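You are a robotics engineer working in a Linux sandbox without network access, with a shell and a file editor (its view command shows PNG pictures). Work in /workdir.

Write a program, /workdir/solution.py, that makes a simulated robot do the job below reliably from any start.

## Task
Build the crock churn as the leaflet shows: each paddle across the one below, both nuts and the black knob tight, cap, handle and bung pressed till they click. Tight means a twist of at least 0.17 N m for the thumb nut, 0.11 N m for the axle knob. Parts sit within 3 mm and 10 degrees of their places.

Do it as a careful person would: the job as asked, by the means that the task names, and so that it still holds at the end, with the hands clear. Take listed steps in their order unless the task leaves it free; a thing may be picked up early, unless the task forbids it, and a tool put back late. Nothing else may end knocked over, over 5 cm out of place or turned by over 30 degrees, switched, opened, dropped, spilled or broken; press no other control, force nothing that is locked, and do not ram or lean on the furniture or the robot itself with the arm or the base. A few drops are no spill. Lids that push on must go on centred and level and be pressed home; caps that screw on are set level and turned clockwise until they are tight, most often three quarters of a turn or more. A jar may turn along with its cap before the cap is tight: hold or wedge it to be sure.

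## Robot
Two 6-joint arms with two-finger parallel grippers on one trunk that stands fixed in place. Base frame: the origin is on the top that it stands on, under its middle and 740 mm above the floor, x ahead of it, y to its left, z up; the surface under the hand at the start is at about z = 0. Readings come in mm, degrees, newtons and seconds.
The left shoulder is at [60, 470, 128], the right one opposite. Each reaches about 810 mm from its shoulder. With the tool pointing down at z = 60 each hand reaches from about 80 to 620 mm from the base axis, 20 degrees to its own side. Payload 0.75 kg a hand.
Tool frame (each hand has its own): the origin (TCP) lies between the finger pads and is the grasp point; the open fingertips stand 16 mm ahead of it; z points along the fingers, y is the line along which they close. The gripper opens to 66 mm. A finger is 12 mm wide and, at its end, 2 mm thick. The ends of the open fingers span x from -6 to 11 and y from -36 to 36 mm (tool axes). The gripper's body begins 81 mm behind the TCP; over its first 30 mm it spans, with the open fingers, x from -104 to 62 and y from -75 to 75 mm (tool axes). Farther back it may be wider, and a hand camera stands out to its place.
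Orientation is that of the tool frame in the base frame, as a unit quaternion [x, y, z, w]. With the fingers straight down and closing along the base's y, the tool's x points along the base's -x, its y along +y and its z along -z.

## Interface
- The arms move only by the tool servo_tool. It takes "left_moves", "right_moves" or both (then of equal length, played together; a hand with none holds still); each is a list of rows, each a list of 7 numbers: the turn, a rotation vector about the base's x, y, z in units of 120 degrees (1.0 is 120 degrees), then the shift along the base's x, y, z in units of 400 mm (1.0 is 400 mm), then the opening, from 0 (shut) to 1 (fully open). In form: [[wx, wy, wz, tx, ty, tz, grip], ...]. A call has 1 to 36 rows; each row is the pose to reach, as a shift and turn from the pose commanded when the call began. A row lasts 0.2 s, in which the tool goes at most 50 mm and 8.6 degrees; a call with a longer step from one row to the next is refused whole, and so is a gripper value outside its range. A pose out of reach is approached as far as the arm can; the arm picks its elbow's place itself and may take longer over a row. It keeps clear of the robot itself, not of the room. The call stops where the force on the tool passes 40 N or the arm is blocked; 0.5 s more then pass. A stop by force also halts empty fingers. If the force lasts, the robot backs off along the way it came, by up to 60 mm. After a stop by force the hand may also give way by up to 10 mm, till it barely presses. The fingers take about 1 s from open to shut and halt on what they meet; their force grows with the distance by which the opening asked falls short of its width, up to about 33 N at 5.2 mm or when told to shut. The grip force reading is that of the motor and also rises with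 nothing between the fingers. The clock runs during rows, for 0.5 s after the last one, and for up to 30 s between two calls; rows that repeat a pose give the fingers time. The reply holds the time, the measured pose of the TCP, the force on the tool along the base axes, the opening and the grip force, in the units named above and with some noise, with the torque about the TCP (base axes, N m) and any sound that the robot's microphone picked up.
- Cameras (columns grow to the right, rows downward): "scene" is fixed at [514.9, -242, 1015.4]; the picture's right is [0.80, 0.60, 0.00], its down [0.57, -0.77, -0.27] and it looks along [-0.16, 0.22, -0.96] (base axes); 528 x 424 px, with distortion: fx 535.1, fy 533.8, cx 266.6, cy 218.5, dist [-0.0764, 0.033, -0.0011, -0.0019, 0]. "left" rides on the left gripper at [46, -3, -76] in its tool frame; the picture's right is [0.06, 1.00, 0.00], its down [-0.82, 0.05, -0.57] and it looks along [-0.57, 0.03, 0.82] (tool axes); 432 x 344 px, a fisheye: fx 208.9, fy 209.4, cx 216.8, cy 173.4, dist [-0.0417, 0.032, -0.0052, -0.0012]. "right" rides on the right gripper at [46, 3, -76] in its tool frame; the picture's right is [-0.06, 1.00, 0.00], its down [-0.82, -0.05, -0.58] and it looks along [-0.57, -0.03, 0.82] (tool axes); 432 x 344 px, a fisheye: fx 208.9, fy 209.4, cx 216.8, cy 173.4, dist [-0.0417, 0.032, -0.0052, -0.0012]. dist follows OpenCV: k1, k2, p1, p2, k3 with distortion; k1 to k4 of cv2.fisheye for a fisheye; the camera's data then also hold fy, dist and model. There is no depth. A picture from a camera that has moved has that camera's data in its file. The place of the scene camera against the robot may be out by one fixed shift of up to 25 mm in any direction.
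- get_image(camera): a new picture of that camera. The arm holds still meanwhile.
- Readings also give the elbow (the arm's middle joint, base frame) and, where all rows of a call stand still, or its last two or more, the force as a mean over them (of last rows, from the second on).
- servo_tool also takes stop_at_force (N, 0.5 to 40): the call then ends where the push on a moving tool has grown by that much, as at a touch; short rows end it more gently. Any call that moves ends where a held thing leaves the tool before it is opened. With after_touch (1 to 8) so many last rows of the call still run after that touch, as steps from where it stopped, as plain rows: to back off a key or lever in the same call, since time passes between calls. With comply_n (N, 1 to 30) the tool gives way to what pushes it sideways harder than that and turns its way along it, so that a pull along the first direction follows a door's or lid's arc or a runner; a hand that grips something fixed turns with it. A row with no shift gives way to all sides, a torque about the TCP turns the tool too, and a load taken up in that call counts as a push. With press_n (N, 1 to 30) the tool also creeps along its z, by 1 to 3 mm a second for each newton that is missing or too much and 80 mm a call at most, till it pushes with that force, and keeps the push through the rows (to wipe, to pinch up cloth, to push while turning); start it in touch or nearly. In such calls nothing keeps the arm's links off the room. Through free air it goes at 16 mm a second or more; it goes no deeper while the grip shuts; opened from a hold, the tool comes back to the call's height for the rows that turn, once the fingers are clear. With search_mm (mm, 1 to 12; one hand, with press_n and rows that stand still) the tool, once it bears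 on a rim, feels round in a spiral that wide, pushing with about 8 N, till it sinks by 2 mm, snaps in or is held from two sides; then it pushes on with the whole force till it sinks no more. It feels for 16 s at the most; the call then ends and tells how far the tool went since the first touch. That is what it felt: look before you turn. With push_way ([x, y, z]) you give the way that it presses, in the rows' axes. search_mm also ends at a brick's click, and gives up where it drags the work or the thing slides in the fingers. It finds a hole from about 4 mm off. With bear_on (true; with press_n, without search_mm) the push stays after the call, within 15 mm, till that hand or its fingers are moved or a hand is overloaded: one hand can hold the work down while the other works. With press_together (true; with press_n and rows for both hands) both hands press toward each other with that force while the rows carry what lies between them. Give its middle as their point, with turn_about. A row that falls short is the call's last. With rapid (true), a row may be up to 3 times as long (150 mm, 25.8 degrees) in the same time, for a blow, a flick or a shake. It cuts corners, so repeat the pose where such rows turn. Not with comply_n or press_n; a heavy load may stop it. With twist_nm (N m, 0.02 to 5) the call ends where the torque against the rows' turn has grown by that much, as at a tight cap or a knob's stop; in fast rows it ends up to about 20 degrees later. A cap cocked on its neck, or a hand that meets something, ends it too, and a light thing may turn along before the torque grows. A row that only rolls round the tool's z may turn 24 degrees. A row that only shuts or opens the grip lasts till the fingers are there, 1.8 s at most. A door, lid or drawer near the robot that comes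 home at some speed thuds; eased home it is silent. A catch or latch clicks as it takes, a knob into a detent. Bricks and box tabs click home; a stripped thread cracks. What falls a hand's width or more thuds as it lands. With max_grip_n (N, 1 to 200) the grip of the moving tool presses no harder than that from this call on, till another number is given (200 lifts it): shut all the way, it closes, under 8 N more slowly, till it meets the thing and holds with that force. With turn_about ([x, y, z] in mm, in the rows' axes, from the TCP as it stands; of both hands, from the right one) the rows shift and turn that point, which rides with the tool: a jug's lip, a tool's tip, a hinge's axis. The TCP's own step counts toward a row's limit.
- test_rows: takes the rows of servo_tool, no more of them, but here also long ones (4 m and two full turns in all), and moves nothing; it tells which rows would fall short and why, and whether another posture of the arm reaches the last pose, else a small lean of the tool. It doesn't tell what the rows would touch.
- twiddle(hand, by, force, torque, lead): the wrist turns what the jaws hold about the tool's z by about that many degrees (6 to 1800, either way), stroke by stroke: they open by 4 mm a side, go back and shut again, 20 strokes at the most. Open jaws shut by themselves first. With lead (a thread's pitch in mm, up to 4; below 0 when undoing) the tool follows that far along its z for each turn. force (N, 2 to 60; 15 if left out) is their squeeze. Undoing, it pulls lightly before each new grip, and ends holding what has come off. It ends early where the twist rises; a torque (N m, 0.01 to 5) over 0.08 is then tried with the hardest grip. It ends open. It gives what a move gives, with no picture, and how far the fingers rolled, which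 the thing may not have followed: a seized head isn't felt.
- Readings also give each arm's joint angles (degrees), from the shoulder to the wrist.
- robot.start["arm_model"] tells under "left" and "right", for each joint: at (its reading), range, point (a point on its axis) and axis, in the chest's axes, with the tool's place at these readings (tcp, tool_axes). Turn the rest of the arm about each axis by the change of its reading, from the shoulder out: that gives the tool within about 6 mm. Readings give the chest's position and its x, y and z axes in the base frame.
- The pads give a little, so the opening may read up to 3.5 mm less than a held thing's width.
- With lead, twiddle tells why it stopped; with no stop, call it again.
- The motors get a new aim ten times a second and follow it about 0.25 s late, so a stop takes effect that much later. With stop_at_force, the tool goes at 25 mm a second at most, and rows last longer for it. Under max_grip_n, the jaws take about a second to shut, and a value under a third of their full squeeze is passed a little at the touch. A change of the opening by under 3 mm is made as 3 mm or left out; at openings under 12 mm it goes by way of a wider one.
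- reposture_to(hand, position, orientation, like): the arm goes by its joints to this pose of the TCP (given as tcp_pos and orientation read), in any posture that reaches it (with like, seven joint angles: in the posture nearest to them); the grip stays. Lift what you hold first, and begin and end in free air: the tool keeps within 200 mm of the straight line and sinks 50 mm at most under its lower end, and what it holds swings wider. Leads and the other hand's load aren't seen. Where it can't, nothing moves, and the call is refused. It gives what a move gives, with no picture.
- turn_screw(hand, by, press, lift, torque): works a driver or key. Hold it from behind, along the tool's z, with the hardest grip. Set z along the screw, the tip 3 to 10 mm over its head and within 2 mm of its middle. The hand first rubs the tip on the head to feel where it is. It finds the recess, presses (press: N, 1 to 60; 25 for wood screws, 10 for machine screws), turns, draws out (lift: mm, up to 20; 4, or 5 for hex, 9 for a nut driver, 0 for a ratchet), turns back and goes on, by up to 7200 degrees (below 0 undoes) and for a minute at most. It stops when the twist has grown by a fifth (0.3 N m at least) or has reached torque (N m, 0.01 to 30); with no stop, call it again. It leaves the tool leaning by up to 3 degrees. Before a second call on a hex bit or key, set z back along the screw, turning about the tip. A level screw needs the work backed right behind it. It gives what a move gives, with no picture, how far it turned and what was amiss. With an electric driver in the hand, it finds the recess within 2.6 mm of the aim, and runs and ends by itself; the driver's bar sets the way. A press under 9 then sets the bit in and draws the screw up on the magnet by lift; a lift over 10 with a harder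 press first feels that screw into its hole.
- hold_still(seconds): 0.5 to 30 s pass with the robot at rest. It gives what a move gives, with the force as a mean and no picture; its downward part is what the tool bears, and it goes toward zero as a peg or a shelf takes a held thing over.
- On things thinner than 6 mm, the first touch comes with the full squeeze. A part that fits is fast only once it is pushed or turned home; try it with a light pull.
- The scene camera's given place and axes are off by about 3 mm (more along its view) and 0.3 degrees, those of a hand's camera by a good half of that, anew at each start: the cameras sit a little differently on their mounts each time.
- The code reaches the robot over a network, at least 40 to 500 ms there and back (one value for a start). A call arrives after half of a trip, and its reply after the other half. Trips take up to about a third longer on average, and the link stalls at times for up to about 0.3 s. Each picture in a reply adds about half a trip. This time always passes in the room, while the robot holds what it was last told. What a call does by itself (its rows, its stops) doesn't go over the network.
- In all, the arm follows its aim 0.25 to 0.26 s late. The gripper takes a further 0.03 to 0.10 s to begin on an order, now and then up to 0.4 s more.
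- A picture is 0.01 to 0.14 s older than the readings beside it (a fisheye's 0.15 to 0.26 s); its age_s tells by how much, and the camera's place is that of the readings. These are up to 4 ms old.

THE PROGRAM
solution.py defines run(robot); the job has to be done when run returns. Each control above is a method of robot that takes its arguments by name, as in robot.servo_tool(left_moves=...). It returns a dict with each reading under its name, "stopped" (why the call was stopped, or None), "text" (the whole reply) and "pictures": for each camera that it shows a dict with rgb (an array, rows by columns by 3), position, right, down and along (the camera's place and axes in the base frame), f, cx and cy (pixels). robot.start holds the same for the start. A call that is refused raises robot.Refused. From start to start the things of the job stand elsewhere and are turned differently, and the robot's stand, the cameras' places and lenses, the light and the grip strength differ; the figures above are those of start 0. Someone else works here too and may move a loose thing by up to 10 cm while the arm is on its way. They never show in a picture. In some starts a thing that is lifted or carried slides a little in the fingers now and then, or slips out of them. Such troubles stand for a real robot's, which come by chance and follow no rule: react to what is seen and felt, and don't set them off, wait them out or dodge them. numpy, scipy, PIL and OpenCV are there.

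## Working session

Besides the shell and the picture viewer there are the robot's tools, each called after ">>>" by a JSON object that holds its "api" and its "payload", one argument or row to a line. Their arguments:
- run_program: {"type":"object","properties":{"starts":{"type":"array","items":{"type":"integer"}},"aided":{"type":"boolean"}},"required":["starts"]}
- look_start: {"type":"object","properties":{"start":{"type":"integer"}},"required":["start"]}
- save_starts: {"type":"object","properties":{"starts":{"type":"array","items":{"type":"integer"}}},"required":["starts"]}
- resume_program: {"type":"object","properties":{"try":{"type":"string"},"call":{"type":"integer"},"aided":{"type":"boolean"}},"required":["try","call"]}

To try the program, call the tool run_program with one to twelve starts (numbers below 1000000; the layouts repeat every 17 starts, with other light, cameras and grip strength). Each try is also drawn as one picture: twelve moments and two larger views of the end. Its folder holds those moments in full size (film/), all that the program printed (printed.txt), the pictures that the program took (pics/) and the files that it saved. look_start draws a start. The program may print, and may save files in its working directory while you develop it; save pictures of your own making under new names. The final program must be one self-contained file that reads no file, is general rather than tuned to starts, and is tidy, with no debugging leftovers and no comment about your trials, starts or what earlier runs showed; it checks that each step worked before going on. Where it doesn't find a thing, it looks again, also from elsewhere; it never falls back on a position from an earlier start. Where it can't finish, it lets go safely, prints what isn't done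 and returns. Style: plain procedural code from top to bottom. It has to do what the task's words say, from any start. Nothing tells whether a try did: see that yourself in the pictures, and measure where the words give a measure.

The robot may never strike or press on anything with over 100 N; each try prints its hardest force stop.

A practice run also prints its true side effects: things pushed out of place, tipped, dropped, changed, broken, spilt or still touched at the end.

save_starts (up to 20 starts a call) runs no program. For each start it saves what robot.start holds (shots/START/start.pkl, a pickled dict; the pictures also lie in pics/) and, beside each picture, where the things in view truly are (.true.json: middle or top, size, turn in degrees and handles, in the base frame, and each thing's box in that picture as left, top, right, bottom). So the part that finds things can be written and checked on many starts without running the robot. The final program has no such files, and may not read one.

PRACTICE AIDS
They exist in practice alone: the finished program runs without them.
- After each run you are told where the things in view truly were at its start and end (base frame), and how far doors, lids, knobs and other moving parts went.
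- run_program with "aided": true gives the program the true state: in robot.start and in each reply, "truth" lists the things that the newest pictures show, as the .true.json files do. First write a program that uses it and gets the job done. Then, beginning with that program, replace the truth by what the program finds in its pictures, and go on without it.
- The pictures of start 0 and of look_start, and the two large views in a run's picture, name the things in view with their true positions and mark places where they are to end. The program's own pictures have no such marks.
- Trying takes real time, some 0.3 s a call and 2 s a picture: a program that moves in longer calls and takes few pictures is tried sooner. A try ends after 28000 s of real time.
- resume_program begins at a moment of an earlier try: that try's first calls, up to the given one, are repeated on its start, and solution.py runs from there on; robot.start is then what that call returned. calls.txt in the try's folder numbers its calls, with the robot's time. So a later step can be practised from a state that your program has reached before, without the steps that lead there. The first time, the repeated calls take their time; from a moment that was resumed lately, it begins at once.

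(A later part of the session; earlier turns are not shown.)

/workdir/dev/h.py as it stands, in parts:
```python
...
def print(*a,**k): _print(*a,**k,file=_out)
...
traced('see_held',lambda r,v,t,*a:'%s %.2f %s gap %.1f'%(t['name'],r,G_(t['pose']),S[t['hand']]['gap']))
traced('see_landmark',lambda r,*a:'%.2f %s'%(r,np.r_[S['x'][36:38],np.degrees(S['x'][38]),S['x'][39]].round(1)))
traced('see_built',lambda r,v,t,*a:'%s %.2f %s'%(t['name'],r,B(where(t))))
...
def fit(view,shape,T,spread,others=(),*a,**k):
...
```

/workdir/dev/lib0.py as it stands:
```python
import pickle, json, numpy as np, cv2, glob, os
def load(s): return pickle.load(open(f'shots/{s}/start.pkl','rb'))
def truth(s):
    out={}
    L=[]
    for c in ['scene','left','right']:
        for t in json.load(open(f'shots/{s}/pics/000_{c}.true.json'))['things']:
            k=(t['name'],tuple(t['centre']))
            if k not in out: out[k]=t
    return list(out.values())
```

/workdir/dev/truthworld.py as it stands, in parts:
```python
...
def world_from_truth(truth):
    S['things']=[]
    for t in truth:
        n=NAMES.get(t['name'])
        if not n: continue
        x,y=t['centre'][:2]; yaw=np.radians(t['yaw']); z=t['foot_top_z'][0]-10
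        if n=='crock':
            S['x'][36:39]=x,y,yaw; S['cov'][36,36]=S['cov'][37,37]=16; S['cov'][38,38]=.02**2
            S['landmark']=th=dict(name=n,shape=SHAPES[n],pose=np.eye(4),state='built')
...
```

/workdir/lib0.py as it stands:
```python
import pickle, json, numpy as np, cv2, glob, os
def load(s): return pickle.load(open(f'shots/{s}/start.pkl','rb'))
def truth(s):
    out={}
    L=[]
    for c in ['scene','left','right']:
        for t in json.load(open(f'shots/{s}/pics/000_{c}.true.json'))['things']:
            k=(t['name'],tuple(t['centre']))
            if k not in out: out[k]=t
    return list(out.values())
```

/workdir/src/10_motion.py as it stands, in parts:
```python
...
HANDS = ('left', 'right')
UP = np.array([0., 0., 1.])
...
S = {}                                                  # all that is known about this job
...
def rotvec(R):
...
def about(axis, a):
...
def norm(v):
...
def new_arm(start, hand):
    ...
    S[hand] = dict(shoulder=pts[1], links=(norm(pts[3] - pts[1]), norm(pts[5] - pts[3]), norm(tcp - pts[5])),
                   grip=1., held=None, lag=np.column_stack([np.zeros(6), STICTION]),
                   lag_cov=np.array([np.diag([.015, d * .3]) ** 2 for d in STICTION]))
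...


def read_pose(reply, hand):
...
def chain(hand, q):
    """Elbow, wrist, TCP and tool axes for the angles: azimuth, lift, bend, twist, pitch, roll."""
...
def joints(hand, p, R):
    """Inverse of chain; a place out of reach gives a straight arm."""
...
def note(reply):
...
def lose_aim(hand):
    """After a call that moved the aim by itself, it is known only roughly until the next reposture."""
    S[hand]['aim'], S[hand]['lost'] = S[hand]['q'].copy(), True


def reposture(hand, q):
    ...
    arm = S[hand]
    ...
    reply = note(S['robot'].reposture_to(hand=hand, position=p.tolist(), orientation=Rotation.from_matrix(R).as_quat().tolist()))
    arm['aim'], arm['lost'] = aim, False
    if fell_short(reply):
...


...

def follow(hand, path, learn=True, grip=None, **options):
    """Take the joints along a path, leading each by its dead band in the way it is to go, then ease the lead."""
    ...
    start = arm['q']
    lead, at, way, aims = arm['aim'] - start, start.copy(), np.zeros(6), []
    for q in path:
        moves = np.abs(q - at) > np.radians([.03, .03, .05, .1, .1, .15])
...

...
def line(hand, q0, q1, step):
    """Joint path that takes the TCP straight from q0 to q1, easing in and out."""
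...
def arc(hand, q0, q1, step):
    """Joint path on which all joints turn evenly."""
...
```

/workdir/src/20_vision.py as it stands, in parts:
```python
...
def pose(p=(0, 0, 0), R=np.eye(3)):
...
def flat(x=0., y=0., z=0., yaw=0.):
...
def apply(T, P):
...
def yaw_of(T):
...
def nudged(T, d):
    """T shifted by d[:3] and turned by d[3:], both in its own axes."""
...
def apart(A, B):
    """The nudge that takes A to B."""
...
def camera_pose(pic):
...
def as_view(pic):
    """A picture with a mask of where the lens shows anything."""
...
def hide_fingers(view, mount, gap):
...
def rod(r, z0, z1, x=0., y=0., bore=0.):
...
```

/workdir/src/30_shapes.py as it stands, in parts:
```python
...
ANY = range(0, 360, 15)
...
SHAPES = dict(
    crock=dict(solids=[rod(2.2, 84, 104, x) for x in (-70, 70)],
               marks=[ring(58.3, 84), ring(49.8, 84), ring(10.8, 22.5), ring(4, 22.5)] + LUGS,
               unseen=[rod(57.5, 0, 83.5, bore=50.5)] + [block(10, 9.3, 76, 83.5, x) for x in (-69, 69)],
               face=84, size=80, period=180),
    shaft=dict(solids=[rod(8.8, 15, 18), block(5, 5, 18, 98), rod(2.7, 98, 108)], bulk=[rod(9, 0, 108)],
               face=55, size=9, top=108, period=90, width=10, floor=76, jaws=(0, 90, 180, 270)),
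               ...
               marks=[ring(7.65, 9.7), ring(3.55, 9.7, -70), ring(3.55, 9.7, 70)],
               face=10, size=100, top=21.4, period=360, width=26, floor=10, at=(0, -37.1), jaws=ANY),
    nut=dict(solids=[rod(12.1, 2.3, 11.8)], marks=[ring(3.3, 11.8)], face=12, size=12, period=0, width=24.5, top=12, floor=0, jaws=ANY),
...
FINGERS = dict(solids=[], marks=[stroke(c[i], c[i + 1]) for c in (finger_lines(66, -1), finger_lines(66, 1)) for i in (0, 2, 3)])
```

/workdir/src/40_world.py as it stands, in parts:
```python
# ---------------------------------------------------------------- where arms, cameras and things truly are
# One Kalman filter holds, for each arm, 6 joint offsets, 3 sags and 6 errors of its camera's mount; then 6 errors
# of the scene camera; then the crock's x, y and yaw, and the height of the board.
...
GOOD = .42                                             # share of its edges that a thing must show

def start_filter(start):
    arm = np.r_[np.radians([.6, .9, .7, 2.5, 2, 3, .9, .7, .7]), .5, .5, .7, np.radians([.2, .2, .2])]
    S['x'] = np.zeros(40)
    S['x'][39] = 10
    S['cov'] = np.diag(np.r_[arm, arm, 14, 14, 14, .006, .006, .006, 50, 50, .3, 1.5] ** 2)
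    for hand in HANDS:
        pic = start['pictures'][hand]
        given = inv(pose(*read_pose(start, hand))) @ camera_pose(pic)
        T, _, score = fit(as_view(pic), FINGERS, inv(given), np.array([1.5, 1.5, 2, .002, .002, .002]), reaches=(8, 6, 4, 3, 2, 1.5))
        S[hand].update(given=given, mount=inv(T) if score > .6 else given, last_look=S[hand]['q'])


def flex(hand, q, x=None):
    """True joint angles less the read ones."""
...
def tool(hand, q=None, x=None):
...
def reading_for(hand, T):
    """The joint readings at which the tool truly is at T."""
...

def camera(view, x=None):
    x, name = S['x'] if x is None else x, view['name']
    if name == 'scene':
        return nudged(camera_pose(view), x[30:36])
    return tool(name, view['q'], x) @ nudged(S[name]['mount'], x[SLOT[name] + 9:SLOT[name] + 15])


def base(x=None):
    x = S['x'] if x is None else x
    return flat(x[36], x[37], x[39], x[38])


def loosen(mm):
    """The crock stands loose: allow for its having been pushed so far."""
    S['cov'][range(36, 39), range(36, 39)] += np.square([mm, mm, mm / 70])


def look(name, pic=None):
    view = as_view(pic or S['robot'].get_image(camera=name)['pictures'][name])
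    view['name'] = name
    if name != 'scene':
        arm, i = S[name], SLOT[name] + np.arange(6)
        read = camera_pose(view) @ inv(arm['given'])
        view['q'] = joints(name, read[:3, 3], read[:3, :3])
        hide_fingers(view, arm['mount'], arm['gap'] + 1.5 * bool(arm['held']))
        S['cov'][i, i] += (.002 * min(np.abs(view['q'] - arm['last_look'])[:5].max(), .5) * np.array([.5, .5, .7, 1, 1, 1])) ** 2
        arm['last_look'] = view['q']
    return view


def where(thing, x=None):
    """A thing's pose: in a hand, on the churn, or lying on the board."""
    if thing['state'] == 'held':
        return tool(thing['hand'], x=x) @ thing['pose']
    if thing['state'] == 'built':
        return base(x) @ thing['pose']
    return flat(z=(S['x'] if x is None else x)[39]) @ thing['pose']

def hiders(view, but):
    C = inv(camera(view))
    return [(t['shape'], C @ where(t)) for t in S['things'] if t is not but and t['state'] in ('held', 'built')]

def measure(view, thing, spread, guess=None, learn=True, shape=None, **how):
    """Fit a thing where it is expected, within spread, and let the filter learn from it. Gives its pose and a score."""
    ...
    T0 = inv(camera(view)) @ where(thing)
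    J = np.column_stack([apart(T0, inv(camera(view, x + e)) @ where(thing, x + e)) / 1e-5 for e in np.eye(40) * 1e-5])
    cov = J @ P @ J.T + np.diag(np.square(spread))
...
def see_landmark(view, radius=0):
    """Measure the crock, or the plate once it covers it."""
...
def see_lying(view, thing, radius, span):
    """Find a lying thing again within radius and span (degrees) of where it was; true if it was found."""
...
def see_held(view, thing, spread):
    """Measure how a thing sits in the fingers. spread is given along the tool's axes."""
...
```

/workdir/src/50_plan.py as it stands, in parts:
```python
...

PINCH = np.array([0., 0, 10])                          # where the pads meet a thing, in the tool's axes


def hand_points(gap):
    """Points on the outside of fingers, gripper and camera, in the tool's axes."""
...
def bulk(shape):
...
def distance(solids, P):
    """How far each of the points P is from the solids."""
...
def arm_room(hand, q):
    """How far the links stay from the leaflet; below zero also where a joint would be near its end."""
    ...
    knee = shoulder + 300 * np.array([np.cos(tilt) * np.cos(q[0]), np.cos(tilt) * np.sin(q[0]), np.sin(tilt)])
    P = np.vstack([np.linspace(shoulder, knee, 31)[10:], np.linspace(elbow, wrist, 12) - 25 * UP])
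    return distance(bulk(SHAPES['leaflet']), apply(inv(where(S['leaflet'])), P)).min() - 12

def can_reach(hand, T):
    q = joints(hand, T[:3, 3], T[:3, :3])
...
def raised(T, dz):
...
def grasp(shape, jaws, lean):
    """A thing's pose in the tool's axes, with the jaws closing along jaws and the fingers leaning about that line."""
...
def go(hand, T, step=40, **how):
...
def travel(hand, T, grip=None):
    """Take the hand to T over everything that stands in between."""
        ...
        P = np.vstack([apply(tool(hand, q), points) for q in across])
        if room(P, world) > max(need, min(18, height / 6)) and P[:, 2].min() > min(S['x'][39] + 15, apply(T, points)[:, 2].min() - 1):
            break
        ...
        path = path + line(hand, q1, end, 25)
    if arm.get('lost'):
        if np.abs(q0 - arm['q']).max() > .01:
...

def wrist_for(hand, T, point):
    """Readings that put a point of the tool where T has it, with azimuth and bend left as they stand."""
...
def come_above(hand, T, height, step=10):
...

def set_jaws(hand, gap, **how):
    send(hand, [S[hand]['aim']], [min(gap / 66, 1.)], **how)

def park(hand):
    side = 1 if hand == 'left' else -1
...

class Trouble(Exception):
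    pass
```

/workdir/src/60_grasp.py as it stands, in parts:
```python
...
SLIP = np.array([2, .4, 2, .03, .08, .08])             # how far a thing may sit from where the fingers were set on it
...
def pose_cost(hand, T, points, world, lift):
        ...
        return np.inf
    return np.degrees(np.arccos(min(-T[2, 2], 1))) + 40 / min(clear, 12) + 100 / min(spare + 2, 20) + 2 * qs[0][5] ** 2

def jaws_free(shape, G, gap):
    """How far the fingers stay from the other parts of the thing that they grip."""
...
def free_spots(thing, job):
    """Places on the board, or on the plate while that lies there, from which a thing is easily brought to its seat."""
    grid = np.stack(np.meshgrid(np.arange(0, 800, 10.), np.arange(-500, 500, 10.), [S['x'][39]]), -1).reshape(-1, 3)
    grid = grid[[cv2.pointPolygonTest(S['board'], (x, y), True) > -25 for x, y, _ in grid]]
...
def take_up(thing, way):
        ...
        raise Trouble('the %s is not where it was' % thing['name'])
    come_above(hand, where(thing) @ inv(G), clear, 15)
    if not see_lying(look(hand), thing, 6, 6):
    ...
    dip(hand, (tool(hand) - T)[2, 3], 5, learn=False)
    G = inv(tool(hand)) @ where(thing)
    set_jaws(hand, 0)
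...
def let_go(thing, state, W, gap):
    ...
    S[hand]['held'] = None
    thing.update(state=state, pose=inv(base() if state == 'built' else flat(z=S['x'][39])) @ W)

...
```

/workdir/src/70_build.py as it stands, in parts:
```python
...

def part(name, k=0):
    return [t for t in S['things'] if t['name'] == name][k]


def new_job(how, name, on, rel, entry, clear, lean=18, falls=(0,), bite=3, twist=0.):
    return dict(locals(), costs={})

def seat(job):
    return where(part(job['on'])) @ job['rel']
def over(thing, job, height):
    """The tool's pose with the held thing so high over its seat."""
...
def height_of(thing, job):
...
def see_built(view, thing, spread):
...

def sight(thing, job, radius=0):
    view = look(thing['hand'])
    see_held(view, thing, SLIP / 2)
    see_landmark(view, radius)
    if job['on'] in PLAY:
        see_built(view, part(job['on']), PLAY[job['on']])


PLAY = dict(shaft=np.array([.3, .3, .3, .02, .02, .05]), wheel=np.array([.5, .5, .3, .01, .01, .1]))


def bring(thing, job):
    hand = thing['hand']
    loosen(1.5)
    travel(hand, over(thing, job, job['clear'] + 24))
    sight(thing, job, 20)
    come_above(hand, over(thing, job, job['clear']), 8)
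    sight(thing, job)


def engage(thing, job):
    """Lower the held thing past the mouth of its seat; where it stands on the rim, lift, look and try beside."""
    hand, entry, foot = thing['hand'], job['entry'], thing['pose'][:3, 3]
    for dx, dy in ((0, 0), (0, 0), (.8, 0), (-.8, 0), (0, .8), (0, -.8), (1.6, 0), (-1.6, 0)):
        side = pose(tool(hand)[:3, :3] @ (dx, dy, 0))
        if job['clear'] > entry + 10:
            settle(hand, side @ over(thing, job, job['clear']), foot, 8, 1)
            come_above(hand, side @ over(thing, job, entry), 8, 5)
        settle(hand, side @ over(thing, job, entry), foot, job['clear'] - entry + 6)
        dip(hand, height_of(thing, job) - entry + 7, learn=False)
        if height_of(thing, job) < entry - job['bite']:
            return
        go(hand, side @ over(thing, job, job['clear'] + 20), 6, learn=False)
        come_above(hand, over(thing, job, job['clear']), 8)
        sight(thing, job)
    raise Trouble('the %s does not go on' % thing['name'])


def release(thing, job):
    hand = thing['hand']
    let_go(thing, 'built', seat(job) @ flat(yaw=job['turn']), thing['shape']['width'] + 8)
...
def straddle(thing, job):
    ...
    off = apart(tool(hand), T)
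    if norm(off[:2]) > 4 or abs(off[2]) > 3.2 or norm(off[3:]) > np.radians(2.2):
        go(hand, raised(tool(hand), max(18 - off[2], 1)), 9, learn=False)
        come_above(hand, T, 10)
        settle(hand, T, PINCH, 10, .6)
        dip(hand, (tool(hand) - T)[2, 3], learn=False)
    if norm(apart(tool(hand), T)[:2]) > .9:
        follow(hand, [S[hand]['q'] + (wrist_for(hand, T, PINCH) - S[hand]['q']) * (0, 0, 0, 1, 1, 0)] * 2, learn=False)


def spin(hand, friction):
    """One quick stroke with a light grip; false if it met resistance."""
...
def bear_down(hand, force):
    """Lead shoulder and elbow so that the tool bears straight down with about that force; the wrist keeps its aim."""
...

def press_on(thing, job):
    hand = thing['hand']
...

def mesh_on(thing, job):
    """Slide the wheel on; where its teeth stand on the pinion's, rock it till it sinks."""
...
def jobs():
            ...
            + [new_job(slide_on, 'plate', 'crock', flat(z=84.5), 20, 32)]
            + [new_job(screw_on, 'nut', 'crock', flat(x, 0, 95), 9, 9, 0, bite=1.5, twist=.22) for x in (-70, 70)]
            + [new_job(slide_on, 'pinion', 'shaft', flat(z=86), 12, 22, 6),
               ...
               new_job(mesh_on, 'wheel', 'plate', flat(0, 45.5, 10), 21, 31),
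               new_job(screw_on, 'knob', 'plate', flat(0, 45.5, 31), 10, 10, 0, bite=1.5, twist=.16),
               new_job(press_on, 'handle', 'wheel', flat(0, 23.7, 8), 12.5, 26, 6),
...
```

```bash
cd /workdir; cp -r src /workdir/dev/src_old1; python - <<'EOF'
import re
def sub(f, a, b, n=1):
    s=open(f).read(); assert a in s, (f,a); open(f,'w').write(s.replace(a,b) if n==0 else s.replace(a,b,n))
def cut(f, a, b, new):
    s=open(f).read(); i=s.index(a); j=s.index(b,i) if b else len(s); open(f,'w').write(s[:i]+new+s[j:])
m='src/10_motion.py'
sub(m,"grip=1., held=None, lag=","grip=1., held=None, rest=None, lost=True, lag=")
sub(m,"def follow(hand, path, learn=True, grip=None, **options):","def follow(hand, path, learn=True, grip=None, shift=0., **options):")
sub(m,"    lead, at, way, aims = arm['aim'] - start, start.copy(), np.zeros(6), []\n","    lead, at, way, aims, arm['rest'] = arm['aim'] - start + shift, start.copy(), np.zeros(6), [], None\n")
sub(m,"arm['aim'], arm['lost'] = aim, False","arm['aim'], arm['lost'], arm['rest'] = aim, False, None")
sub(m,"S[hand]['aim'], S[hand]['lost'] = S[hand]['q'].copy(), True","S[hand].update(aim=S[hand]['q'].copy(), lost=True, rest=None)")
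for f in ('src/10_motion.py','src/50_plan.py','src/70_build.py'):
    s=open(f).read().replace(".get('lost')","['lost']"); open(f,'w').write(s)
w='src/40_world.py'
cut(w,"# One Kalman","LOOSE =","""# One Kalman filter holds, for each arm, 6 joint offsets and 3 sags; then 6 errors of the scene camera; then the
# churn's x, y and yaw, and the height of the board.

SLOT = dict(left=0, right=9, scene=18, churn=24)
""")
cut(w,"def start_filter","def flex","""def start_filter(start):
    arm = np.radians([.6, .9, .7, 2.5, 2, 3, .9, .7, .7])
    S['x'] = np.r_[np.zeros(27), 10.]
    S['cov'] = np.diag(np.r_[arm, arm, 14, 14, 14, .006, .006, .006, 50, 50, .3, 1.5] ** 2)
    for hand in HANDS:
        pic = start['pictures'][hand]
        given = inv(pose(*read_pose(start, hand))) @ camera_pose(pic)
        T, _, score = fit(as_view(pic), FINGERS, inv(given), np.array([1.5, 1.5, 2, .002, .002, .002]), reaches=(8, 6, 4, 3, 2, 1.5))
        S[hand].update(mount=inv(T) if score > .6 else given, last_look=S[hand]['q'])


""")
cut(w,"def camera(view","def where","""def camera(view, x=None):
    x, name = S['x'] if x is None else x, view['name']
    if name == 'scene':
        return nudged(camera_pose(view), x[SLOT['scene']:SLOT['churn']])
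    return tool(name, view['q'], x) @ S[name]['mount']


def base(x=None):
    x, y, yaw, z = (S['x'] if x is None else x)[SLOT['churn']:]
    return flat(x, y, z, yaw)


def board(x=None):
    return flat(z=base(x)[2, 3])


def loosen(mm):
    \"\"\"The crock stands loose: allow for its having been pushed so far.\"\"\"
    i = SLOT['churn'] + np.arange(3)
    S['cov'][i, i] += np.square([mm, mm, mm / 70])


def look(name):
    view = dict(as_view(note(S['robot'].get_image(camera=name))['pictures'][name]), name=name)
    if name != 'scene':
        arm, i = S[name], SLOT[name] + np.arange(6)
        hide_fingers(view, arm['mount'], arm['gap'] + 1.5 * bool(arm['held']))
        S['cov'][i, i] += (.002 * min(np.abs(arm['q'] - arm['last_look'])[:5].max(), .5) * np.array([.5, .5, .7, 1, 1, 1])) ** 2
        view['q'] = arm['last_look'] = arm['q']
    return view


""")
sub(w,"    if thing['state'] == 'built':\n        return base(x) @ thing['pose']\n    return flat(z=(S['x'] if x is None else x)[39]) @ thing['pose']","    return (base(x) if thing['state'] == 'built' else board(x)) @ thing['pose']")
sub(w,"np.eye(40)","np.eye(len(x))")
sub(m,"""    for hand in HANDS:
        S[hand]['q'] = joints(hand, *read_pose(reply, hand))
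        S[hand]['gap'] = reply[hand + '_finger_gap']
""","""    for hand in HANDS:
        if hand + '_tcp_pos' in reply:
            S[hand].update(q=joints(hand, *read_pose(reply, hand)), gap=reply[hand + '_finger_gap'])
""")
EOF
python - <<'EOF'
import pickle
L=pickle.load(open('/workdir/runs/017_start0/log.pkl','rb'))
for n,k,o in L:
    if n=='get_image':
        print([x for x in o], o['text'][:600]); break
print(L[3][2]['text'][:1500])
print(set(str(o.get('heard')) for n,k,o in L))
EOF
```

```text
['stopped', 'text', 'taken', 'truth', 'pictures'] taken
time_s: 4.7
left_tcp_pos: [331.7, 117.1, 266.3]
left_orientation: [0.006, 1.0, 0.015, -0.013]
left_wrist_force: [-3.8, 4.6, -1.5]
left_wrist_torque: [-0.05, -0.11, 0.0]
left_finger_gap: 66.0
left_grip_force: 0.0
left_joint angles: [52.3, 21.2, 0.0, 53.4, 0.2, 107.7, 51.7]
left_elbow: [160.1, 339.9, 385.9]
right_tcp_pos: [371.3, -494.8, 236.2]
right_orientation: [-0.001, 1.0, 0.003, -0.008]
right_wrist_force: [8.9, 0.2, 2.8]
right_wrist_torque: [0.02, 0.08, -0.09]
right_finger_gap: 66.0
right_grip_force: 0.1
right_joint angles: [-4.7, -8.3, 0.0, 97.9, 0.2, 91.4, -4.8]
right_elbow: [75.0, -471.0, 433.1]
right joints allow a turn about the tool's z of: [180.0, -170.0]
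chest position: [0.0, -0.1, 128.0]
chest axes: [[1.0, 0.0, 0.0], [0.0, 1.0, 0.0], [0.0, 0.0, 1.0]]
{'None', 'snap'}
```

```bash
cd /workdir; cat > dev/ed.py <<'EOF'
def sub(f, a, b, n=1):
    s=open(f).read(); assert a in s, (f,a); open(f,'w').write(s.replace(a,b) if n==0 else s.replace(a,b,n))
def cut(f, a, b, new):
    s=open(f).read(); i=s.index(a); j=s.index(b,i) if b else len(s); open(f,'w').write(s[:i]+new+s[j:])
m,v,sh,w,p,g,b=['/workdir/src/%s.py'%n for n in '10_motion 20_vision 30_shapes 40_world 50_plan 60_grasp 70_build'.split()]
EOF
python - <<'EOF'
exec(open('/workdir/dev/ed.py').read())
sub(m,"""        if hand + '_tcp_pos' in reply:
            S[hand].update(q=joints(hand, *read_pose(reply, hand)), gap=reply[hand + '_finger_gap'])
""","""        S[hand].update(q=joints(hand, *read_pose(reply, hand)), gap=reply[hand + '_finger_gap'])
""")
sub(w,"as_view(note(S['robot'].get_image(camera=name))['pictures'][name])","as_view(S['robot'].get_image(camera=name)['pictures'][name])")
# arm model
cut(p,"    P = np.vstack([np.linspace(shoulder, knee","def can_reach","""    side = 58 * np.array([-np.sin(q[0]), np.cos(q[0]), 0])
    P = np.vstack([np.linspace(shoulder, knee, 31)[10:] + i * side for i in (-1, 0, 1)] + [np.linspace(elbow, wrist, 12) - 25 * UP])
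    return distance(bulk(SHAPES['leaflet']), apply(inv(where(part('leaflet'))), P)).min() - 8


""")
sub(p,"S['x'][39] + 15","board()[2, 3] + 15")
cut(p,"def wrist_for","def set_jaws",'''def resting(hand):
    """The readings at which a dip will leave the joints."""
    arm = S[hand]
    return arm['q'].copy() if arm['rest'] is None else arm['aim'] + arm['rest']


def wrist_for(hand, T, point):
    """Readings that put a point of the tool where T has it, with azimuth and bend left as they stand."""
    q, free = resting(hand), [1, 3, 4, 5]

    def miss(q):
        U = tool(hand, q)
        return np.r_[apply(U, point) - apply(T, point), 50 * rotvec(U[:3, :3] @ T[:3, :3].T)[2]]
    for _ in range(3):
        J = np.column_stack([(miss(q + e) - miss(q)) / 1e-5 for e in np.eye(6)[free] * 1e-5])
        q[free] -= np.linalg.solve(J.T @ J + np.eye(4), J.T @ miss(q))
    return q


def lifted(hand, q, height):
    """q with the whole arm swung up about the shoulder by that height."""
    return q + np.eye(6)[1] * height / norm((chain(hand, q)[2] - S[hand]['shoulder'])[:2])


def dip(hand, T, point, height=0., step=3, free=True):
    """Swing the arm about its shoulder till a point of the tool is so high over its place in T. The other joints
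    shake loose meanwhile and come to rest at steady offsets from their aims, so this is the finest move there is."""
    arm = S[hand]
    rest, goal, end = arm['rest'], wrist_for(hand, T, point), arm['q'].copy()
    end[1] = lifted(hand, goal, height)[1]
    reply = follow(hand, arc(hand, arm['q'], end, step), learn=free, shift=(goal - resting(hand)) * (0, 0, 0, 1, 1, 1))
    if not arm['lost']:
        now = arm['q'] - arm['aim']
        arm['rest'] = rest if not free else now if rest is None else .4 * rest + .6 * now
    return reply


def settle(hand, T, point, height, step=10):
    """Stand so high over T that a dip ends there, with the last millimetres left to the wrist."""
    arm = S[hand]
    for _ in range(3):
        goal = lifted(hand, reading_for(hand, T), height + 8)
        if arm['rest'] is None:
            follow(hand, line(hand, arm['q'], goal, step))
        elif norm(apart(tool(hand, wrist_for(hand, T, point)), T)[3:]) > np.radians(1.2):
            back = lifted(hand, goal, 8) - (np.sign(goal[0] - arm['q'][0]) * .012, 0, .015, 0, 0, 0)
            follow(hand, [back] * 2 + arc(hand, back, goal, 6))
        else:
            return
        dip(hand, T, point, height)


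''')
cut(p,"def park","class Trouble",'''def parking(hand):
    return pose(S[hand]['shoulder'] * (1, 1.05, 0) + (310, 0, 300), about(1, np.pi))


def park(hand):
    if norm((tool(hand) - parking(hand))[:3, 3]) > 40:
        travel(hand, parking(hand))


''')
sub(p,"def hand_points(gap)",'''TIP = np.array([3.7, 0, 16])                           # the middle of the shut fingertips


def hand_points(gap)''')
sub(p,"in the tool's axes\n\n\nTIP","in the tool's axes\nTIP")
# grasp
sub(g,"+ 2 * qs[0][5] ** 2","+ 2 * qs[0][5] ** 2 + max(0, 45 - np.degrees(qs[0][2])) / 2")
sub(g,"[S['x'][39]]","[board()[2, 3]]")
sub(g,"flat(z=S['x'][39])","board()")
cut(g,"    come_above(hand, where(thing)","    G = inv(tool(hand))","""    settle(hand, where(thing) @ inv(G), PINCH, clear, 15)
    if not see_lying(look(hand), thing, 6, 6):
        raise Trouble('the %s is not where it was' % thing['name'])
    T = where(thing) @ inv(G)
    settle(hand, T, PINCH, clear)
    dip(hand, T, PINCH, step=5)
    if (tool(hand) - T)[2, 3] > 1.8:
        dip(hand, T, PINCH)
""")
sub(sh,"bulk=[rod(9, 0, 108)]","bulk=[rod(9, 0, 18), rod(7.1, 18, 98), rod(2.7, 98, 108)]")
sub(sh,"at=(0, -37.1), jaws=ANY","at=(0, -37.1), jaws=[a for a in ANY if 45 <= a % 180 <= 135]")
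sub(w,"def where(thing","""def part(name, k=0):
    return [t for t in S['things'] if t['name'] == name][k]


def where(thing""")
cut(b,"def part(","def new_job","")
EOF
cat > /tmp/x.py <<'EOF'
exec(open('/workdir/dev/ed.py').read())
cut(b,"def new_job","def seat",'''PLAY = dict(crock=np.array([.5, .5, .1, .001, .001, .008]), shaft=np.array([.3, .3, .3, .02, .02, .05]),
            wheel=np.array([.5, .5, .3, .01, .01, .1]))        # how far these may shift within the churn


def new_job(how, name, on, rel, entry, clear, lean=18, falls=(0,), twist=0.):
    """A part's seat is at rel on another. It meets its seat's mouth entry above that, and is free of all at clear."""
    return dict(locals(), costs={})


''')
cut(b,"def sight","def release",'''def sight(thing, job, radius=0):
    view, on = look(thing['hand']), part(job['on'])
    see_held(view, thing, SLIP / 2)
    see_landmark(view, radius)
    if on is not S['landmark']:
        see_built(view, on, PLAY[job['on']])


def hover(thing, job):
    """Hold the thing just over its seat's mouth."""
    settle(thing['hand'], over(thing, job, job['entry']), thing['pose'][:3, 3], job['clear'] - job['entry'] + 8)


def bring(thing, job):
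    loosen(1.5)
    travel(thing['hand'], over(thing, job, job['clear'] + 28))
    sight(thing, job, 20)
    hover(thing, job)
    sight(thing, job)
    hover(thing, job)


def touch(thing, job, dx, dy):
    """Lower the thing at its seat's mouth, so far aside along the tool's axes. Gives the height at which it stops."""
    hand = thing['hand']
    dip(hand, pose(tool(hand)[:3, :3] @ (dx, dy, 0)) @ over(thing, job, job['entry']), thing['pose'][:3, 3], -7, free=False)
    return height_of(thing, job)


def back_off(thing, job):
    dip(thing['hand'], over(thing, job, job['entry']), thing['pose'][:3, 3], job['clear'] - job['entry'] + 10, 5)


def engage(thing, job, level):
    """Get the thing past the mouth of its seat, down to that level; where it stands on the rim, look and try beside."""
    for dx, dy in ((0, 0), (0, 0), (1.1, 0), (-1.1, 0), (0, 1.1), (0, -1.1), (0, 0), (2, 0), (-2, 0)):
        if touch(thing, job, dx, dy) < level:
            return
        back_off(thing, job)
        sight(thing, job)
        hover(thing, job)
    raise Trouble('the %s does not go on' % thing['name'])


''')
sub(b,"""    bring(thing, job)
    engage(thing, job)
    T = tool""","""    bring(thing, job)
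    engage(thing, job, job['entry'] - 3)
    T = tool""")
sub(b,"""    bring(thing, job)
    engage(thing, job)
    go(hand, raised(tool(hand), -3""","""    bring(thing, job)
    engage(thing, job, job['entry'] - 3)
    go(hand, raised(tool(hand), -3""")
sub(b,"""    bring(thing, job)
    engage(thing, job)
    let_go(""","""    bring(thing, job)
    rim = touch(thing, job, 0, 3)
    back_off(thing, job)
    sight(thing, job)
    engage(thing, job, rim - 1.1)
    let_go(""")
cut(b,"    if norm(off[:2]) > 4","def spin","""    if norm(off[:2]) > 4 or abs(off[2]) > 3.2 or norm(off[3:]) > np.radians(2.2):
        go(hand, raised(tool(hand), max(18 - off[2], 1)), 9, learn=False)
        settle(hand, T, PINCH, 10)
        dip(hand, T, PINCH)
    elif norm(off[:2]) > .9:
        dip(hand, T, PINCH, 7)
        dip(hand, T, PINCH)


""")
cut(b,"def press_on","def mesh_on",'''def press(hand, most):
    """Bear down ever harder, till it clicks or the force reads most."""
    for force in range(4, 60, 3):
        reply = bear_down(hand, force)
        if S['clicked'] or reply['stopped'] or reply[hand + '_wrist_force'][2] > most or force > most:
            break
    bear_down(hand, 0)


def press_on(thing, job):
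    """Set the thing in and press it home; the harder part of that with the shut fingertips on its top."""
    hand = thing['hand']
    bring(thing, job)
    S['clicked'] = False
    engage(thing, job, job['entry'] + (9 if thing['name'] == 'bung' else -3))
    dip(hand, over(thing, job, 0), thing['pose'][:3, 3], -2, free=False)
    press(hand, 9)
    height = max(height_of(thing, job), 0)
    release(thing, job)
    if not S['clicked']:
        set_jaws(hand, 0)
        see_landmark(look(hand))
        T = pose(apply(seat(job), (0, 0, thing['shape']['top'] + height)), about(2, yaw_of(tool(hand))) @ about(0, np.pi)) @ pose(-TIP)
        settle(hand, T, TIP, 10)
        dip(hand, T, TIP, -4, free=False)
        press(hand, 33)
        go(hand, raised(T, 25), 10, learn=False)
    if not S['clicked']:
        raise Trouble('the %s does not click' % thing['name'])


def inspect(hand, thing):
    """Look at a part of the churn from close above, with the fingers open."""
    W = where(thing)
    T = pose(apply(W, (0, 0, thing['shape']['top'])), tool(hand)[:3, :3])
    T = raised(T, max(40, 135 - T[2, 3]))
    travel(hand, T, grip=1.)
    loosen(1.5)
    return look(hand)


def cover(plate, hand):
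    """From now on the plate stands for the churn; find the studs and the shaft against it."""
    shaft = part('shaft')
    shaft['pose'] = flat(z=shaft['pose'][2, 3], yaw=yaw_of(shaft['pose']))
    S['landmark'] = plate
    view = inspect(hand, shaft)
    see_landmark(view, 6)
    see_built(view, part('crock'), 2 * PLAY['crock'])
    see_turn(view, shaft)


def see_turn(view, thing):
    """Measure how a part that is free to turn stands in the churn."""
    spread, W = np.array([.4, .4, .3, .003, .003, .2]), where(thing)
    guesses = [W @ flat(yaw=a) for a in np.radians(np.arange(0, thing['shape']['period'], 15))]
    tries = [measure(view, dict(thing, pose=inv(base()) @ T), spread, learn=False) for T in guesses]
    T, score = max(tries, key=lambda t: t[1])
    if score > GOOD:
        thing['pose'] = inv(base()) @ T
    return score


''')
sub(b,"9, 9, 0, bite=1.5, twist=.22)","8, 9, 0, twist=.22)")
sub(b,"10, 10, 0, bite=1.5, twist=.16)","10, 10, 0, twist=.16)")
sub(w,"if t is not but and","if t['shape'] is not but['shape'] and")
EOF
python /tmp/x.py
sed -i "s/S\['x'\]\[36:39\]/S['x'][24:27]/; s/S\['cov'\]\[36,36\]=S\['cov'\]\[37,37\]=16; S\['cov'\]\[38,38\]/S['cov'][24,24]=S['cov'][25,25]=16; S['cov'][26,26]/" dev/truthworld.py
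sed -i "s/S\['x'\]\[36:38\],np.degrees(S\['x'\]\[38\]),S\['x'\]\[39\]/S['x'][24:26],np.degrees(S['x'][26]),S['x'][27]/; /^traced('come_above'/d" dev/h.py
grep -n "\[3[6-9]\]\|come_above\|S\['leaflet" src/*.py dev/h.py dev/truthworld.py; python dev/plans.py 0 1 2
```

```text
src/50_plan.py:76:    return distance(bulk(SHAPES['leaflet']), apply(inv(where(part('leaflet'))), P)).min() - 8
dev/truthworld.py:12:        if n=='leaflet': S['leaflet']=th
start 0
shaft [145.  50.]  left cost 20 lean 0 toolx 90 room 82 turn 0 fall 0 0.1s
paddle [-180.  -85.]  right cost 38 lean 0 toolx -165 room 356 turn 0 fall 10 0.2s
paddle [-181. -147.]  right cost 34 lean 0 toolx 165 room 433 turn 0 fall 0 0.2s
paddle [-305.  -84.]  right cost 24 lean 0 toolx -165 room 385 turn 180 fall 0 0.2s
paddle [-305. -146.]  right cost 27 lean 0 toolx 165 room 458 turn 180 fall 0 0.1s
plate [-241.   30.]  right cost 24 lean 0 toolx -135 room 282 turn 0 fall 0 0.2s
nut [ 145. -140.] relay left cost 34 lean 24 toolx 90 room 17 shoved -0 to [190. -11.   0.] -1;  left cost 20 lean 0 toolx 89 room 46 turn 330 fall 0 0.8s
nut [ 207. -141.] relay left cost 37 lean 24 toolx 105 room 11 shoved -0 to [176. -11.   0.] -16;  left cost 20 lean 0 toolx 89 room 48 turn 330 fall 0 0.6s
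pinion [144. -70.]  left cost 32 lean 0 toolx 126 room 8 turn 0 fall 0 0.1s
cap [207. -70.]  left cost 32 lean 6 toolx 90 room 19 turn 345 fall 0 0.1s
wheel [270.  30.]  left cost 20 lean 0 toolx 90 room 57 turn 0 fall 0 0.3s
knob [ 269. -140.] relay left cost 41 lean 30 toolx 105 room 14 shoved -0 to [262.  44.   0.] -1;  left cost 20 lean 0 toolx 104 room 64 turn 330 fall 0 0.4s
handle [ 330. -140.] relay left cost 44 lean 30 toolx 105 room 9 shoved -0 to [262.  44.   0.] -1;  left cost 20 lean 0 toolx 104 room 70 turn -15 fall 0 0.7s
bung [300. -70.]  left cost 45 lean 6 toolx 105 room 5 turn 330 fall 0 0.2s
start 1
shaft [145.  50.]  right cost 20 lean 0 toolx 90 room 41 turn 0 fall 0 0.1s
paddle [-180.  -85.] relay right cost 24 lean 12 toolx 60 room 13 shoved 21 to [-192.   30.   22.] 75;  right cost 38 lean 0 toolx 60 room 60 turn -180 fall 10 1.0s
paddle [-180. -147.] relay right cost 50 lean 36 toolx 60 room 13 shoved 27 to [-288.   30.   22.] 45;  right cost 29 lean 0 toolx 60 room 40 turn 0 fall 0 1.1s
paddle [-305.  -85.] relay right cost 36 lean 24 toolx 60 room 14 shoved 21 to [-192.   30.   22.] 75;  right cost 23 lean 0 toolx 60 room 60 turn 0 fall 0 1.0s
paddle [-305. -146.] relay NONE NONE 0.1s
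plate [-240.   30.]  right cost 23 lean 0 toolx 45 room 30 turn 0 fall 0 0.2s
nut [ 145. -139.] relay left cost 10 lean 0 toolx -0 room 432 shoved -0 to [192.  65.   0.] -30;  right cost 21 lean 0 toolx 165 room 21 turn -105 fall 0 0.9s
nut [ 207. -139.]  left cost 20 lean 0 toolx -15 room 434 turn 0 fall 0 0.1s
pinion [145. -70.] relay left cost 16 lean 0 toolx 18 room 345 shoved 0 to [192.  65.   0.] -60;  right cost 22 lean 0 toolx 66 room 21 turn 0 fall 0 0.9s
cap [207. -70.] relay left cost 10 lean 0 toolx -15 room 346 shoved 0 to [192.  65.   0.] -15;  right cost 21 lean 0 toolx 150 room 21 turn -60 fall 0 1.0s
wheel [270.  30.]  right cost 59 lean 18 toolx 105 room 14 turn 0 fall 0 0.3s
knob [ 270. -140.] relay left cost 10 lean 0 toolx -15 room 440 shoved 0 to [206.  65.   0.] -15;  right cost 20 lean 0 toolx 120 room 16 turn -30 fall 0 0.6s
handle [ 330. -139.] relay left cost 10 lean 0 toolx -15 room 462 shoved 0 to [206.  65.   0.] -15;  right cost 20 lean 0 toolx 120 room 21 turn -45 fall 0 1.0s
bung [301. -70.] relay left cost 10 lean 0 toolx -30 room 364 shoved 0 to [206.  65.   0.] 0;  right cost 25 lean 0 toolx 120 room 18 turn -15 fall 0 0.9s
start 2
shaft [145.  51.]  right cost 20 lean 0 toolx 90 room 41 turn 0 fall 0 0.1s
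paddle [-180.  -86.] relay right cost 23 lean 12 toolx 60 room 17 shoved 21 to [-192.   29.   22.] 76;  right cost 38 lean 0 toolx 61 room 64 turn -180 fall 10 1.1s
paddle [-179. -148.] relay right cost 47 lean 30 toolx 60 room 8 shoved 21 to [-288.   29.   22.] 31;  right cost 29 lean 0 toolx 46 room 44 turn 0 fall 0 1.2s
paddle [-305.  -87.] relay right cost 34 lean 18 toolx 60 room 8 shoved 21 to [-192.   29.   22.] 76;  right cost 23 lean 0 toolx 61 room 64 turn 0 fall 0 1.2s
paddle [-304. -148.] relay right cost 81 lean 36 toolx 60 room 1 shoved 27 to [-288.   29.   22.] 46;  right cost 20 lean 0 toolx 61 room 44 turn -180 fall 0 1.1s
plate [-240.   29.]  right cost 23 lean 0 toolx 45 room 35 turn 0 fall 0 0.2s
nut [ 145. -140.] relay left cost 10 lean 0 toolx -0 room 427 shoved -0 to [191.  65.   0.] -29;  right cost 21 lean 0 toolx 166 room 21 turn -105 fall 0 1.0s
nut [ 208. -139.]  left cost 20 lean 0 toolx -0 room 427 turn -15 fall 0 0.1s
pinion [145. -70.] relay left cost 16 lean 0 toolx 18 room 337 shoved 0 to [191.  65.   0.] -59;  right cost 23 lean 0 toolx 67 room 21 turn 0 fall 0 0.9s
cap [207. -69.] relay left cost 10 lean 0 toolx -15 room 339 shoved 0 to [191.  65.   0.] -14;  right cost 21 lean 0 toolx 166 room 21 turn -75 fall 0 1.1s
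wheel [270.  30.]  right cost 59 lean 18 toolx 105 room 14 turn 0 fall 0 0.3s
knob [ 270. -140.] relay left cost 10 lean 0 toolx -15 room 435 shoved 0 to [205.  65.   0.] -14;  right cost 20 lean 0 toolx 121 room 17 turn -30 fall 0 0.6s
handle [ 330. -139.] relay left cost 10 lean 0 toolx -15 room 460 shoved 0 to [205.  65.   0.] -14;  right cost 20 lean 0 toolx 121 room 21 turn -45 fall 0 1.0s
bung [300. -69.] relay left cost 10 lean 0 toolx -30 room 360 shoved 0 to [205.  65.   0.] 1;  right cost 25 lean 0 toolx 121 room 19 turn -15 fall 0 0.9s
```

```bash
cd /workdir; cat > dev/t.py <<'EOF'
exec(open('dev/env.py').read()); exec(open('dev/truthworld.py').read())
import lib0
for s in [1,2,3,4,5,6,7,8,9,11,12,13,14,15,16]:
    st=lib0.load(s)
    for h in HANDS: new_arm(st,h)
    start_filter(st); world_from_truth(lib0.truth(s))
    P=[t for t in S['things'] if t['name']=='paddle']; th=max(P,key=lambda t:norm((where(t)-base())[:2,3]))
    for t in P:
        if t is not th: t['state']='gone'
    W=where(th); shape=th['shape']; pts=hand_points(66); out=[]
    for lean in range(18,67,6):
        best=(-99,)
        for sg in (1,-1):
          for j in ANY:
            G=grasp(shape,np.radians(j),np.radians(lean*sg)); T=W@inv(G); q=joints('right',T[:3,3],T[:3,:3])
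            if jaws_free(shape,G,66)<2 or apply(inv(G),pts)[:,2].min()<1: continue
            best=max(best,(round(arm_room('right',q)+8),j*sg))
        out.append('%d:%s'%(lean,best))
    print(s,W[:2,3],(inv(base())@where(part('leaflet')))[:2,3].round(),' '.join(out))
EOF
python dev/t.py; ./show 017_start2 0 2000 200 | grep -n "leant\|-----"
```

```text
1 [ 641. -172.] [ -5. 231.] 18:(8, 315) 24:(3, 30) 30:(-2, 330) 36:(5, 330) 42:(11, -150) 48:(6, 315) 54:(7, 315) 60:(-99,) 66:(-99,)
2 [ 637. -178.] [-22. 225.] 18:(-3, 300) 24:(-3, 285) 30:(1, 330) 36:(9, 330) 42:(15, -150) 48:(9, 315) 54:(10, 315) 60:(-99,) 66:(-99,)
3 [ 633. -172.] [-12. 221.] 18:(-3, 300) 24:(-3, 285) 30:(2, 330) 36:(11, 330) 42:(18, -150) 48:(12, 315) 54:(13, 315) 60:(-99,) 66:(-99,)
4 [ 641. -172.] [-18. 234.] 18:(8, 315) 24:(3, 30) 30:(-3, 285) 36:(-2, 330) 42:(5, 45) 48:(0, 315) 54:(1, 315) 60:(-99,) 66:(-99,)
5 [ 641. -172.] [ -0. 225.] 18:(8, 315) 24:(3, 30) 30:(-3, 330) 36:(6, 330) 42:(14, -150) 48:(8, 315) 54:(10, 315) 60:(-99,) 66:(-99,)
6 [ 641. -172.] [ -5. 233.] 18:(8, 315) 24:(3, 30) 30:(-3, 285) 36:(-1, 330) 42:(6, 45) 48:(3, 315) 54:(4, 315) 60:(-99,) 66:(-99,)
7 [ 640. -171.] [ -0. 222.] 18:(-3, 300) 24:(5, 30) 30:(-2, 330) 36:(7, 330) 42:(14, -150) 48:(9, 315) 54:(10, 315) 60:(-99,) 66:(-99,)
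8 [ 641. -172.] [-27. 225.] 18:(7, 315) 24:(2, 30) 30:(-3, 330) 36:(6, 330) 42:(14, -150) 48:(8, 315) 54:(10, 315) 60:(-99,) 66:(-99,)
9 [ 634. -176.] [ -2. 217.] 18:(1, 300) 24:(-3, 285) 30:(2, 330) 36:(12, 330) 42:(19, -150) 48:(14, 315) 54:(15, 315) 60:(-99,) 66:(-99,)
11 [ 642. -176.] [-20. 234.] 18:(-3, 300) 24:(7, 30) 30:(-2, 330) 36:(6, 330) 42:(11, -150) 48:(6, 315) 54:(7, 315) 60:(-99,) 66:(-99,)
12 [ 641. -172.] [ -0. 225.] 18:(7, 315) 24:(2, 30) 30:(-3, 330) 36:(6, 330) 42:(13, -150) 48:(8, 315) 54:(10, 315) 60:(-99,) 66:(-99,)
13 [ 645. -164.] [ -9. 230.] 18:(6, 330) 24:(2, 300) 30:(-3, 285) 36:(4, 285) 42:(7, -150) 48:(3, 315) 54:(4, 315) 60:(-99,) 66:(-99,)
14 [ 641. -172.] [ -0. 225.] 18:(8, 315) 24:(3, 30) 30:(-3, 330) 36:(6, 330) 42:(14, -150) 48:(8, 315) 54:(10, 315) 60:(-99,) 66:(-99,)
15 [ 641. -172.] [ -0. 225.] 18:(8, 315) 24:(3, 30) 30:(-2, 330) 36:(6, 330) 42:(14, -150) 48:(8, 315) 54:(10, 315) 60:(-99,) 66:(-99,)
16 [ 641. -172.] [-16. 233.] 18:(8, 315) 24:(3, 30) 30:(-3, 285) 36:(2, 330) 42:(8, -150) 48:(5, 315) 54:(6, 315) 60:(-99,) 66:(-99,)
1:----- 0 shaft
25:----- 1 paddle
64:----- 2 paddle
103:----- 3 paddle
142:----- 4 paddle
202:----- 5 plate
220:----- 6 nut
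411:----- 7 nut
442:----- 8 pinion
482:----- 9 cap
533:----- 10 wheel
539: 971.7 #585 dip 27.6 -> tool [270.4 23.9 49.3 | tilt 6.7 -5.0 yaw 104.7] F [-1.1, -10.4, 3.0] ['the right upper arm leant on something, up to 15 N', 'hardest press of base, trunk or arm so far: 38 N']
540: 973.1 #586 set_jaws 0.0 -> 0.0 ['the right upper arm leant on something, up to 15 N', 'hardest press of base, trunk or arm so far: 38 N']
```

```bash
cd /workdir; cat > dev/t.py <<'EOF'
exec(open('dev/env.py').read()); exec(open('dev/truthworld.py').read())
import lib0
for s in [4,13]:
    st=lib0.load(s)
    for h in HANDS: new_arm(st,h)
    start_filter(st); world_from_truth(lib0.truth(s))
    P=[t for t in S['things'] if t['name']=='paddle']; th=max(P,key=lambda t:norm((where(t)-base())[:2,3]))
    W=where(th); print(S['right']['links'], S['right']['shoulder'], np.degrees(yaw_of(W)))
    print('dir  ',*['%7d'%a for a in range(-60,121,15)])
    for lean in range(12,80,6):
        row=[]
        for a in range(-60,121,15):
            R=about(2,np.radians(a))@about(1,np.pi-np.radians(lean)); p=W[:3,3]+(0,0,8)-R@PINCH
            q=joints('right',p,R); row.append('%3d/%3d'%(arm_room('right',q)+8,np.degrees(q[2])))
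        print('%3d  '%lean,*row)
EOF
python dev/t.py
```

```text
(305.863825909505, 299.9764990795112, 199.74759072389332) [  60. -470.  128.] 135.0
dir       -60     -45     -30     -15       0      15      30      45      60      75      90     105     120
 12    -3/  0  -3/  0  -3/  0  -3/  0  -3/  0  -3/  0  -3/  0  -3/  0  -3/  0  -3/  0  -3/  0  -3/  0  -3/  0
 18    -3/  0  -3/  0  -3/  0  -3/  0 -23/ 11 -18/ 20 -17/ 21 -21/ 18  -3/  0  -3/  0  -3/  0  -3/  0  -3/  0
 24    -3/  0  -3/  0  -3/  0 -19/ 18 -13/ 30 -12/ 36 -11/ 37 -11/ 34 -16/ 27   3/  7  -3/  0  -3/  0  -3/  0
 30    -3/  0  -3/  0  -3/  0 -14/ 30  -8/ 41  -4/ 47  -4/ 48  -8/ 45 -10/ 38 -19/ 24  -3/  0  -3/  0  -3/  0
 36    -3/  0  -3/  0 -22/ 18 -11/ 39  -5/ 49  -2/ 55   0/ 56  -3/ 53 -10/ 46 -14/ 33  -3/  0  -3/  0  -3/  0
 42    -3/  0  -3/  0 -20/ 25 -10/ 45  -4/ 56   2/ 62   3/ 63   0/ 60  -7/ 52 -12/ 39   5/  9  -3/  0  -3/  0
 48    -3/  0  -3/  0 -19/ 30  -8/ 50  -1/ 61   5/ 67   7/ 69   2/ 66  -5/ 58 -10/ 44 -25/ 17  -3/  0  -3/  0
 54    -3/  0  -3/  0 -18/ 34  -9/ 54   0/ 66   7/ 72   0/ 74   3/ 70  -4/ 62 -11/ 47 -25/ 21  -3/  0  -3/  0
 60    -3/  0  -3/  0 -19/ 36  -9/ 56   0/ 69  -1/ 76 -43/ 77   2/ 74  -5/ 65 -11/ 50   7/ 24  -3/  0  -3/  0
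 66    -5/  0  -5/  0 -21/ 38 -10/ 58  -2/ 71 -20/ 78 -52/ 80  -5/ 76  -7/ 67 -12/ 52   6/ 25  -5/  0  -5/  0
 72    -7/  0  -7/  0 -22/ 38 -10/ 60   1/ 73 -30/ 80 -55/ 82 -17/ 78 -10/ 68 -14/ 53   4/ 25  -7/  0  -7/  0
 78    -8/  0  -9/  0 -23/ 38 -12/ 60  -6/ 73 -35/ 81 -56/ 83 -23/ 79   3/ 69 -17/ 53   2/ 24  -9/  0  -8/  0
(305.87204841240396, 300.02189920070833, 199.7451125810091) [  60.  -470.2  128.2] 136.0
dir       -60     -45     -30     -15       0      15      30      45      60      75      90     105     120
 12    -3/  0  -3/  0  -3/  0  -3/  0  -3/  0  -3/  0  -3/  0  -3/  0  -3/  0  -3/  0  -3/  0  -3/  0  -3/  0
 18    -3/  0  -3/  0  -3/  0  -3/  0  -3/  0   5/  9 -21/ 12   1/  4  -3/  0  -3/  0  -3/  0  -3/  0  -3/  0
 24    -3/  0  -3/  0  -3/  0  -1/  1 -14/ 24 -11/ 31  -9/ 33 -11/ 30 -19/ 21  -3/  0  -3/  0  -3/  0  -3/  0
 30    -3/  0  -3/  0  -3/  0 -14/ 24 -11/ 37  -6/ 43  -6/ 44  -9/ 42 -10/ 34 -21/ 17  -3/  0  -3/  0  -3/  0
 36    -3/  0  -3/  0  -3/  0 -12/ 34  -4/ 46   0/ 52   0/ 53  -3/ 50  -9/ 43 -16/ 28  -3/  0  -3/  0  -3/  0
 42    -3/  0  -3/  0 -21/ 17 -10/ 41  -1/ 53   5/ 59   6/ 60   1/ 57  -7/ 50 -12/ 35  -3/  0  -3/  0  -3/  0
 48    -3/  0  -3/  0 -20/ 24  -8/ 46   1/ 58   9/ 65   9/ 66   4/ 63  -4/ 55 -10/ 41   2/  7  -3/  0  -3/  0
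 54    -3/  0  -3/  0 -20/ 28  -8/ 50   2/ 63  10/ 70   0/ 71   5/ 68  -3/ 59 -10/ 45   5/ 14  -3/  0  -3/  0
 60    -3/  0  -3/  0 -19/ 31  -9/ 53   1/ 66   3/ 73 -45/ 75   4/ 72  -4/ 63 -10/ 47   5/ 18  -3/  0  -3/  0
 66    -5/  0  -5/  0 -21/ 32  -8/ 55  -1/ 69 -17/ 76 -53/ 78  -5/ 74  -6/ 65 -11/ 49   4/ 20  -5/  0  -5/  0
 72    -7/  0  -7/  0 -22/ 33  -9/ 56   3/ 70 -28/ 78 -56/ 80 -17/ 76  -9/ 66 -13/ 50   2/ 20  -7/  0  -7/  0
 78    -8/  0  -9/  0   6/ 33 -12/ 57  -4/ 71 -34/ 79 -57/ 81 -24/ 77   3/ 67 -16/ 51   0/ 19  -9/  0  -8/  0
```

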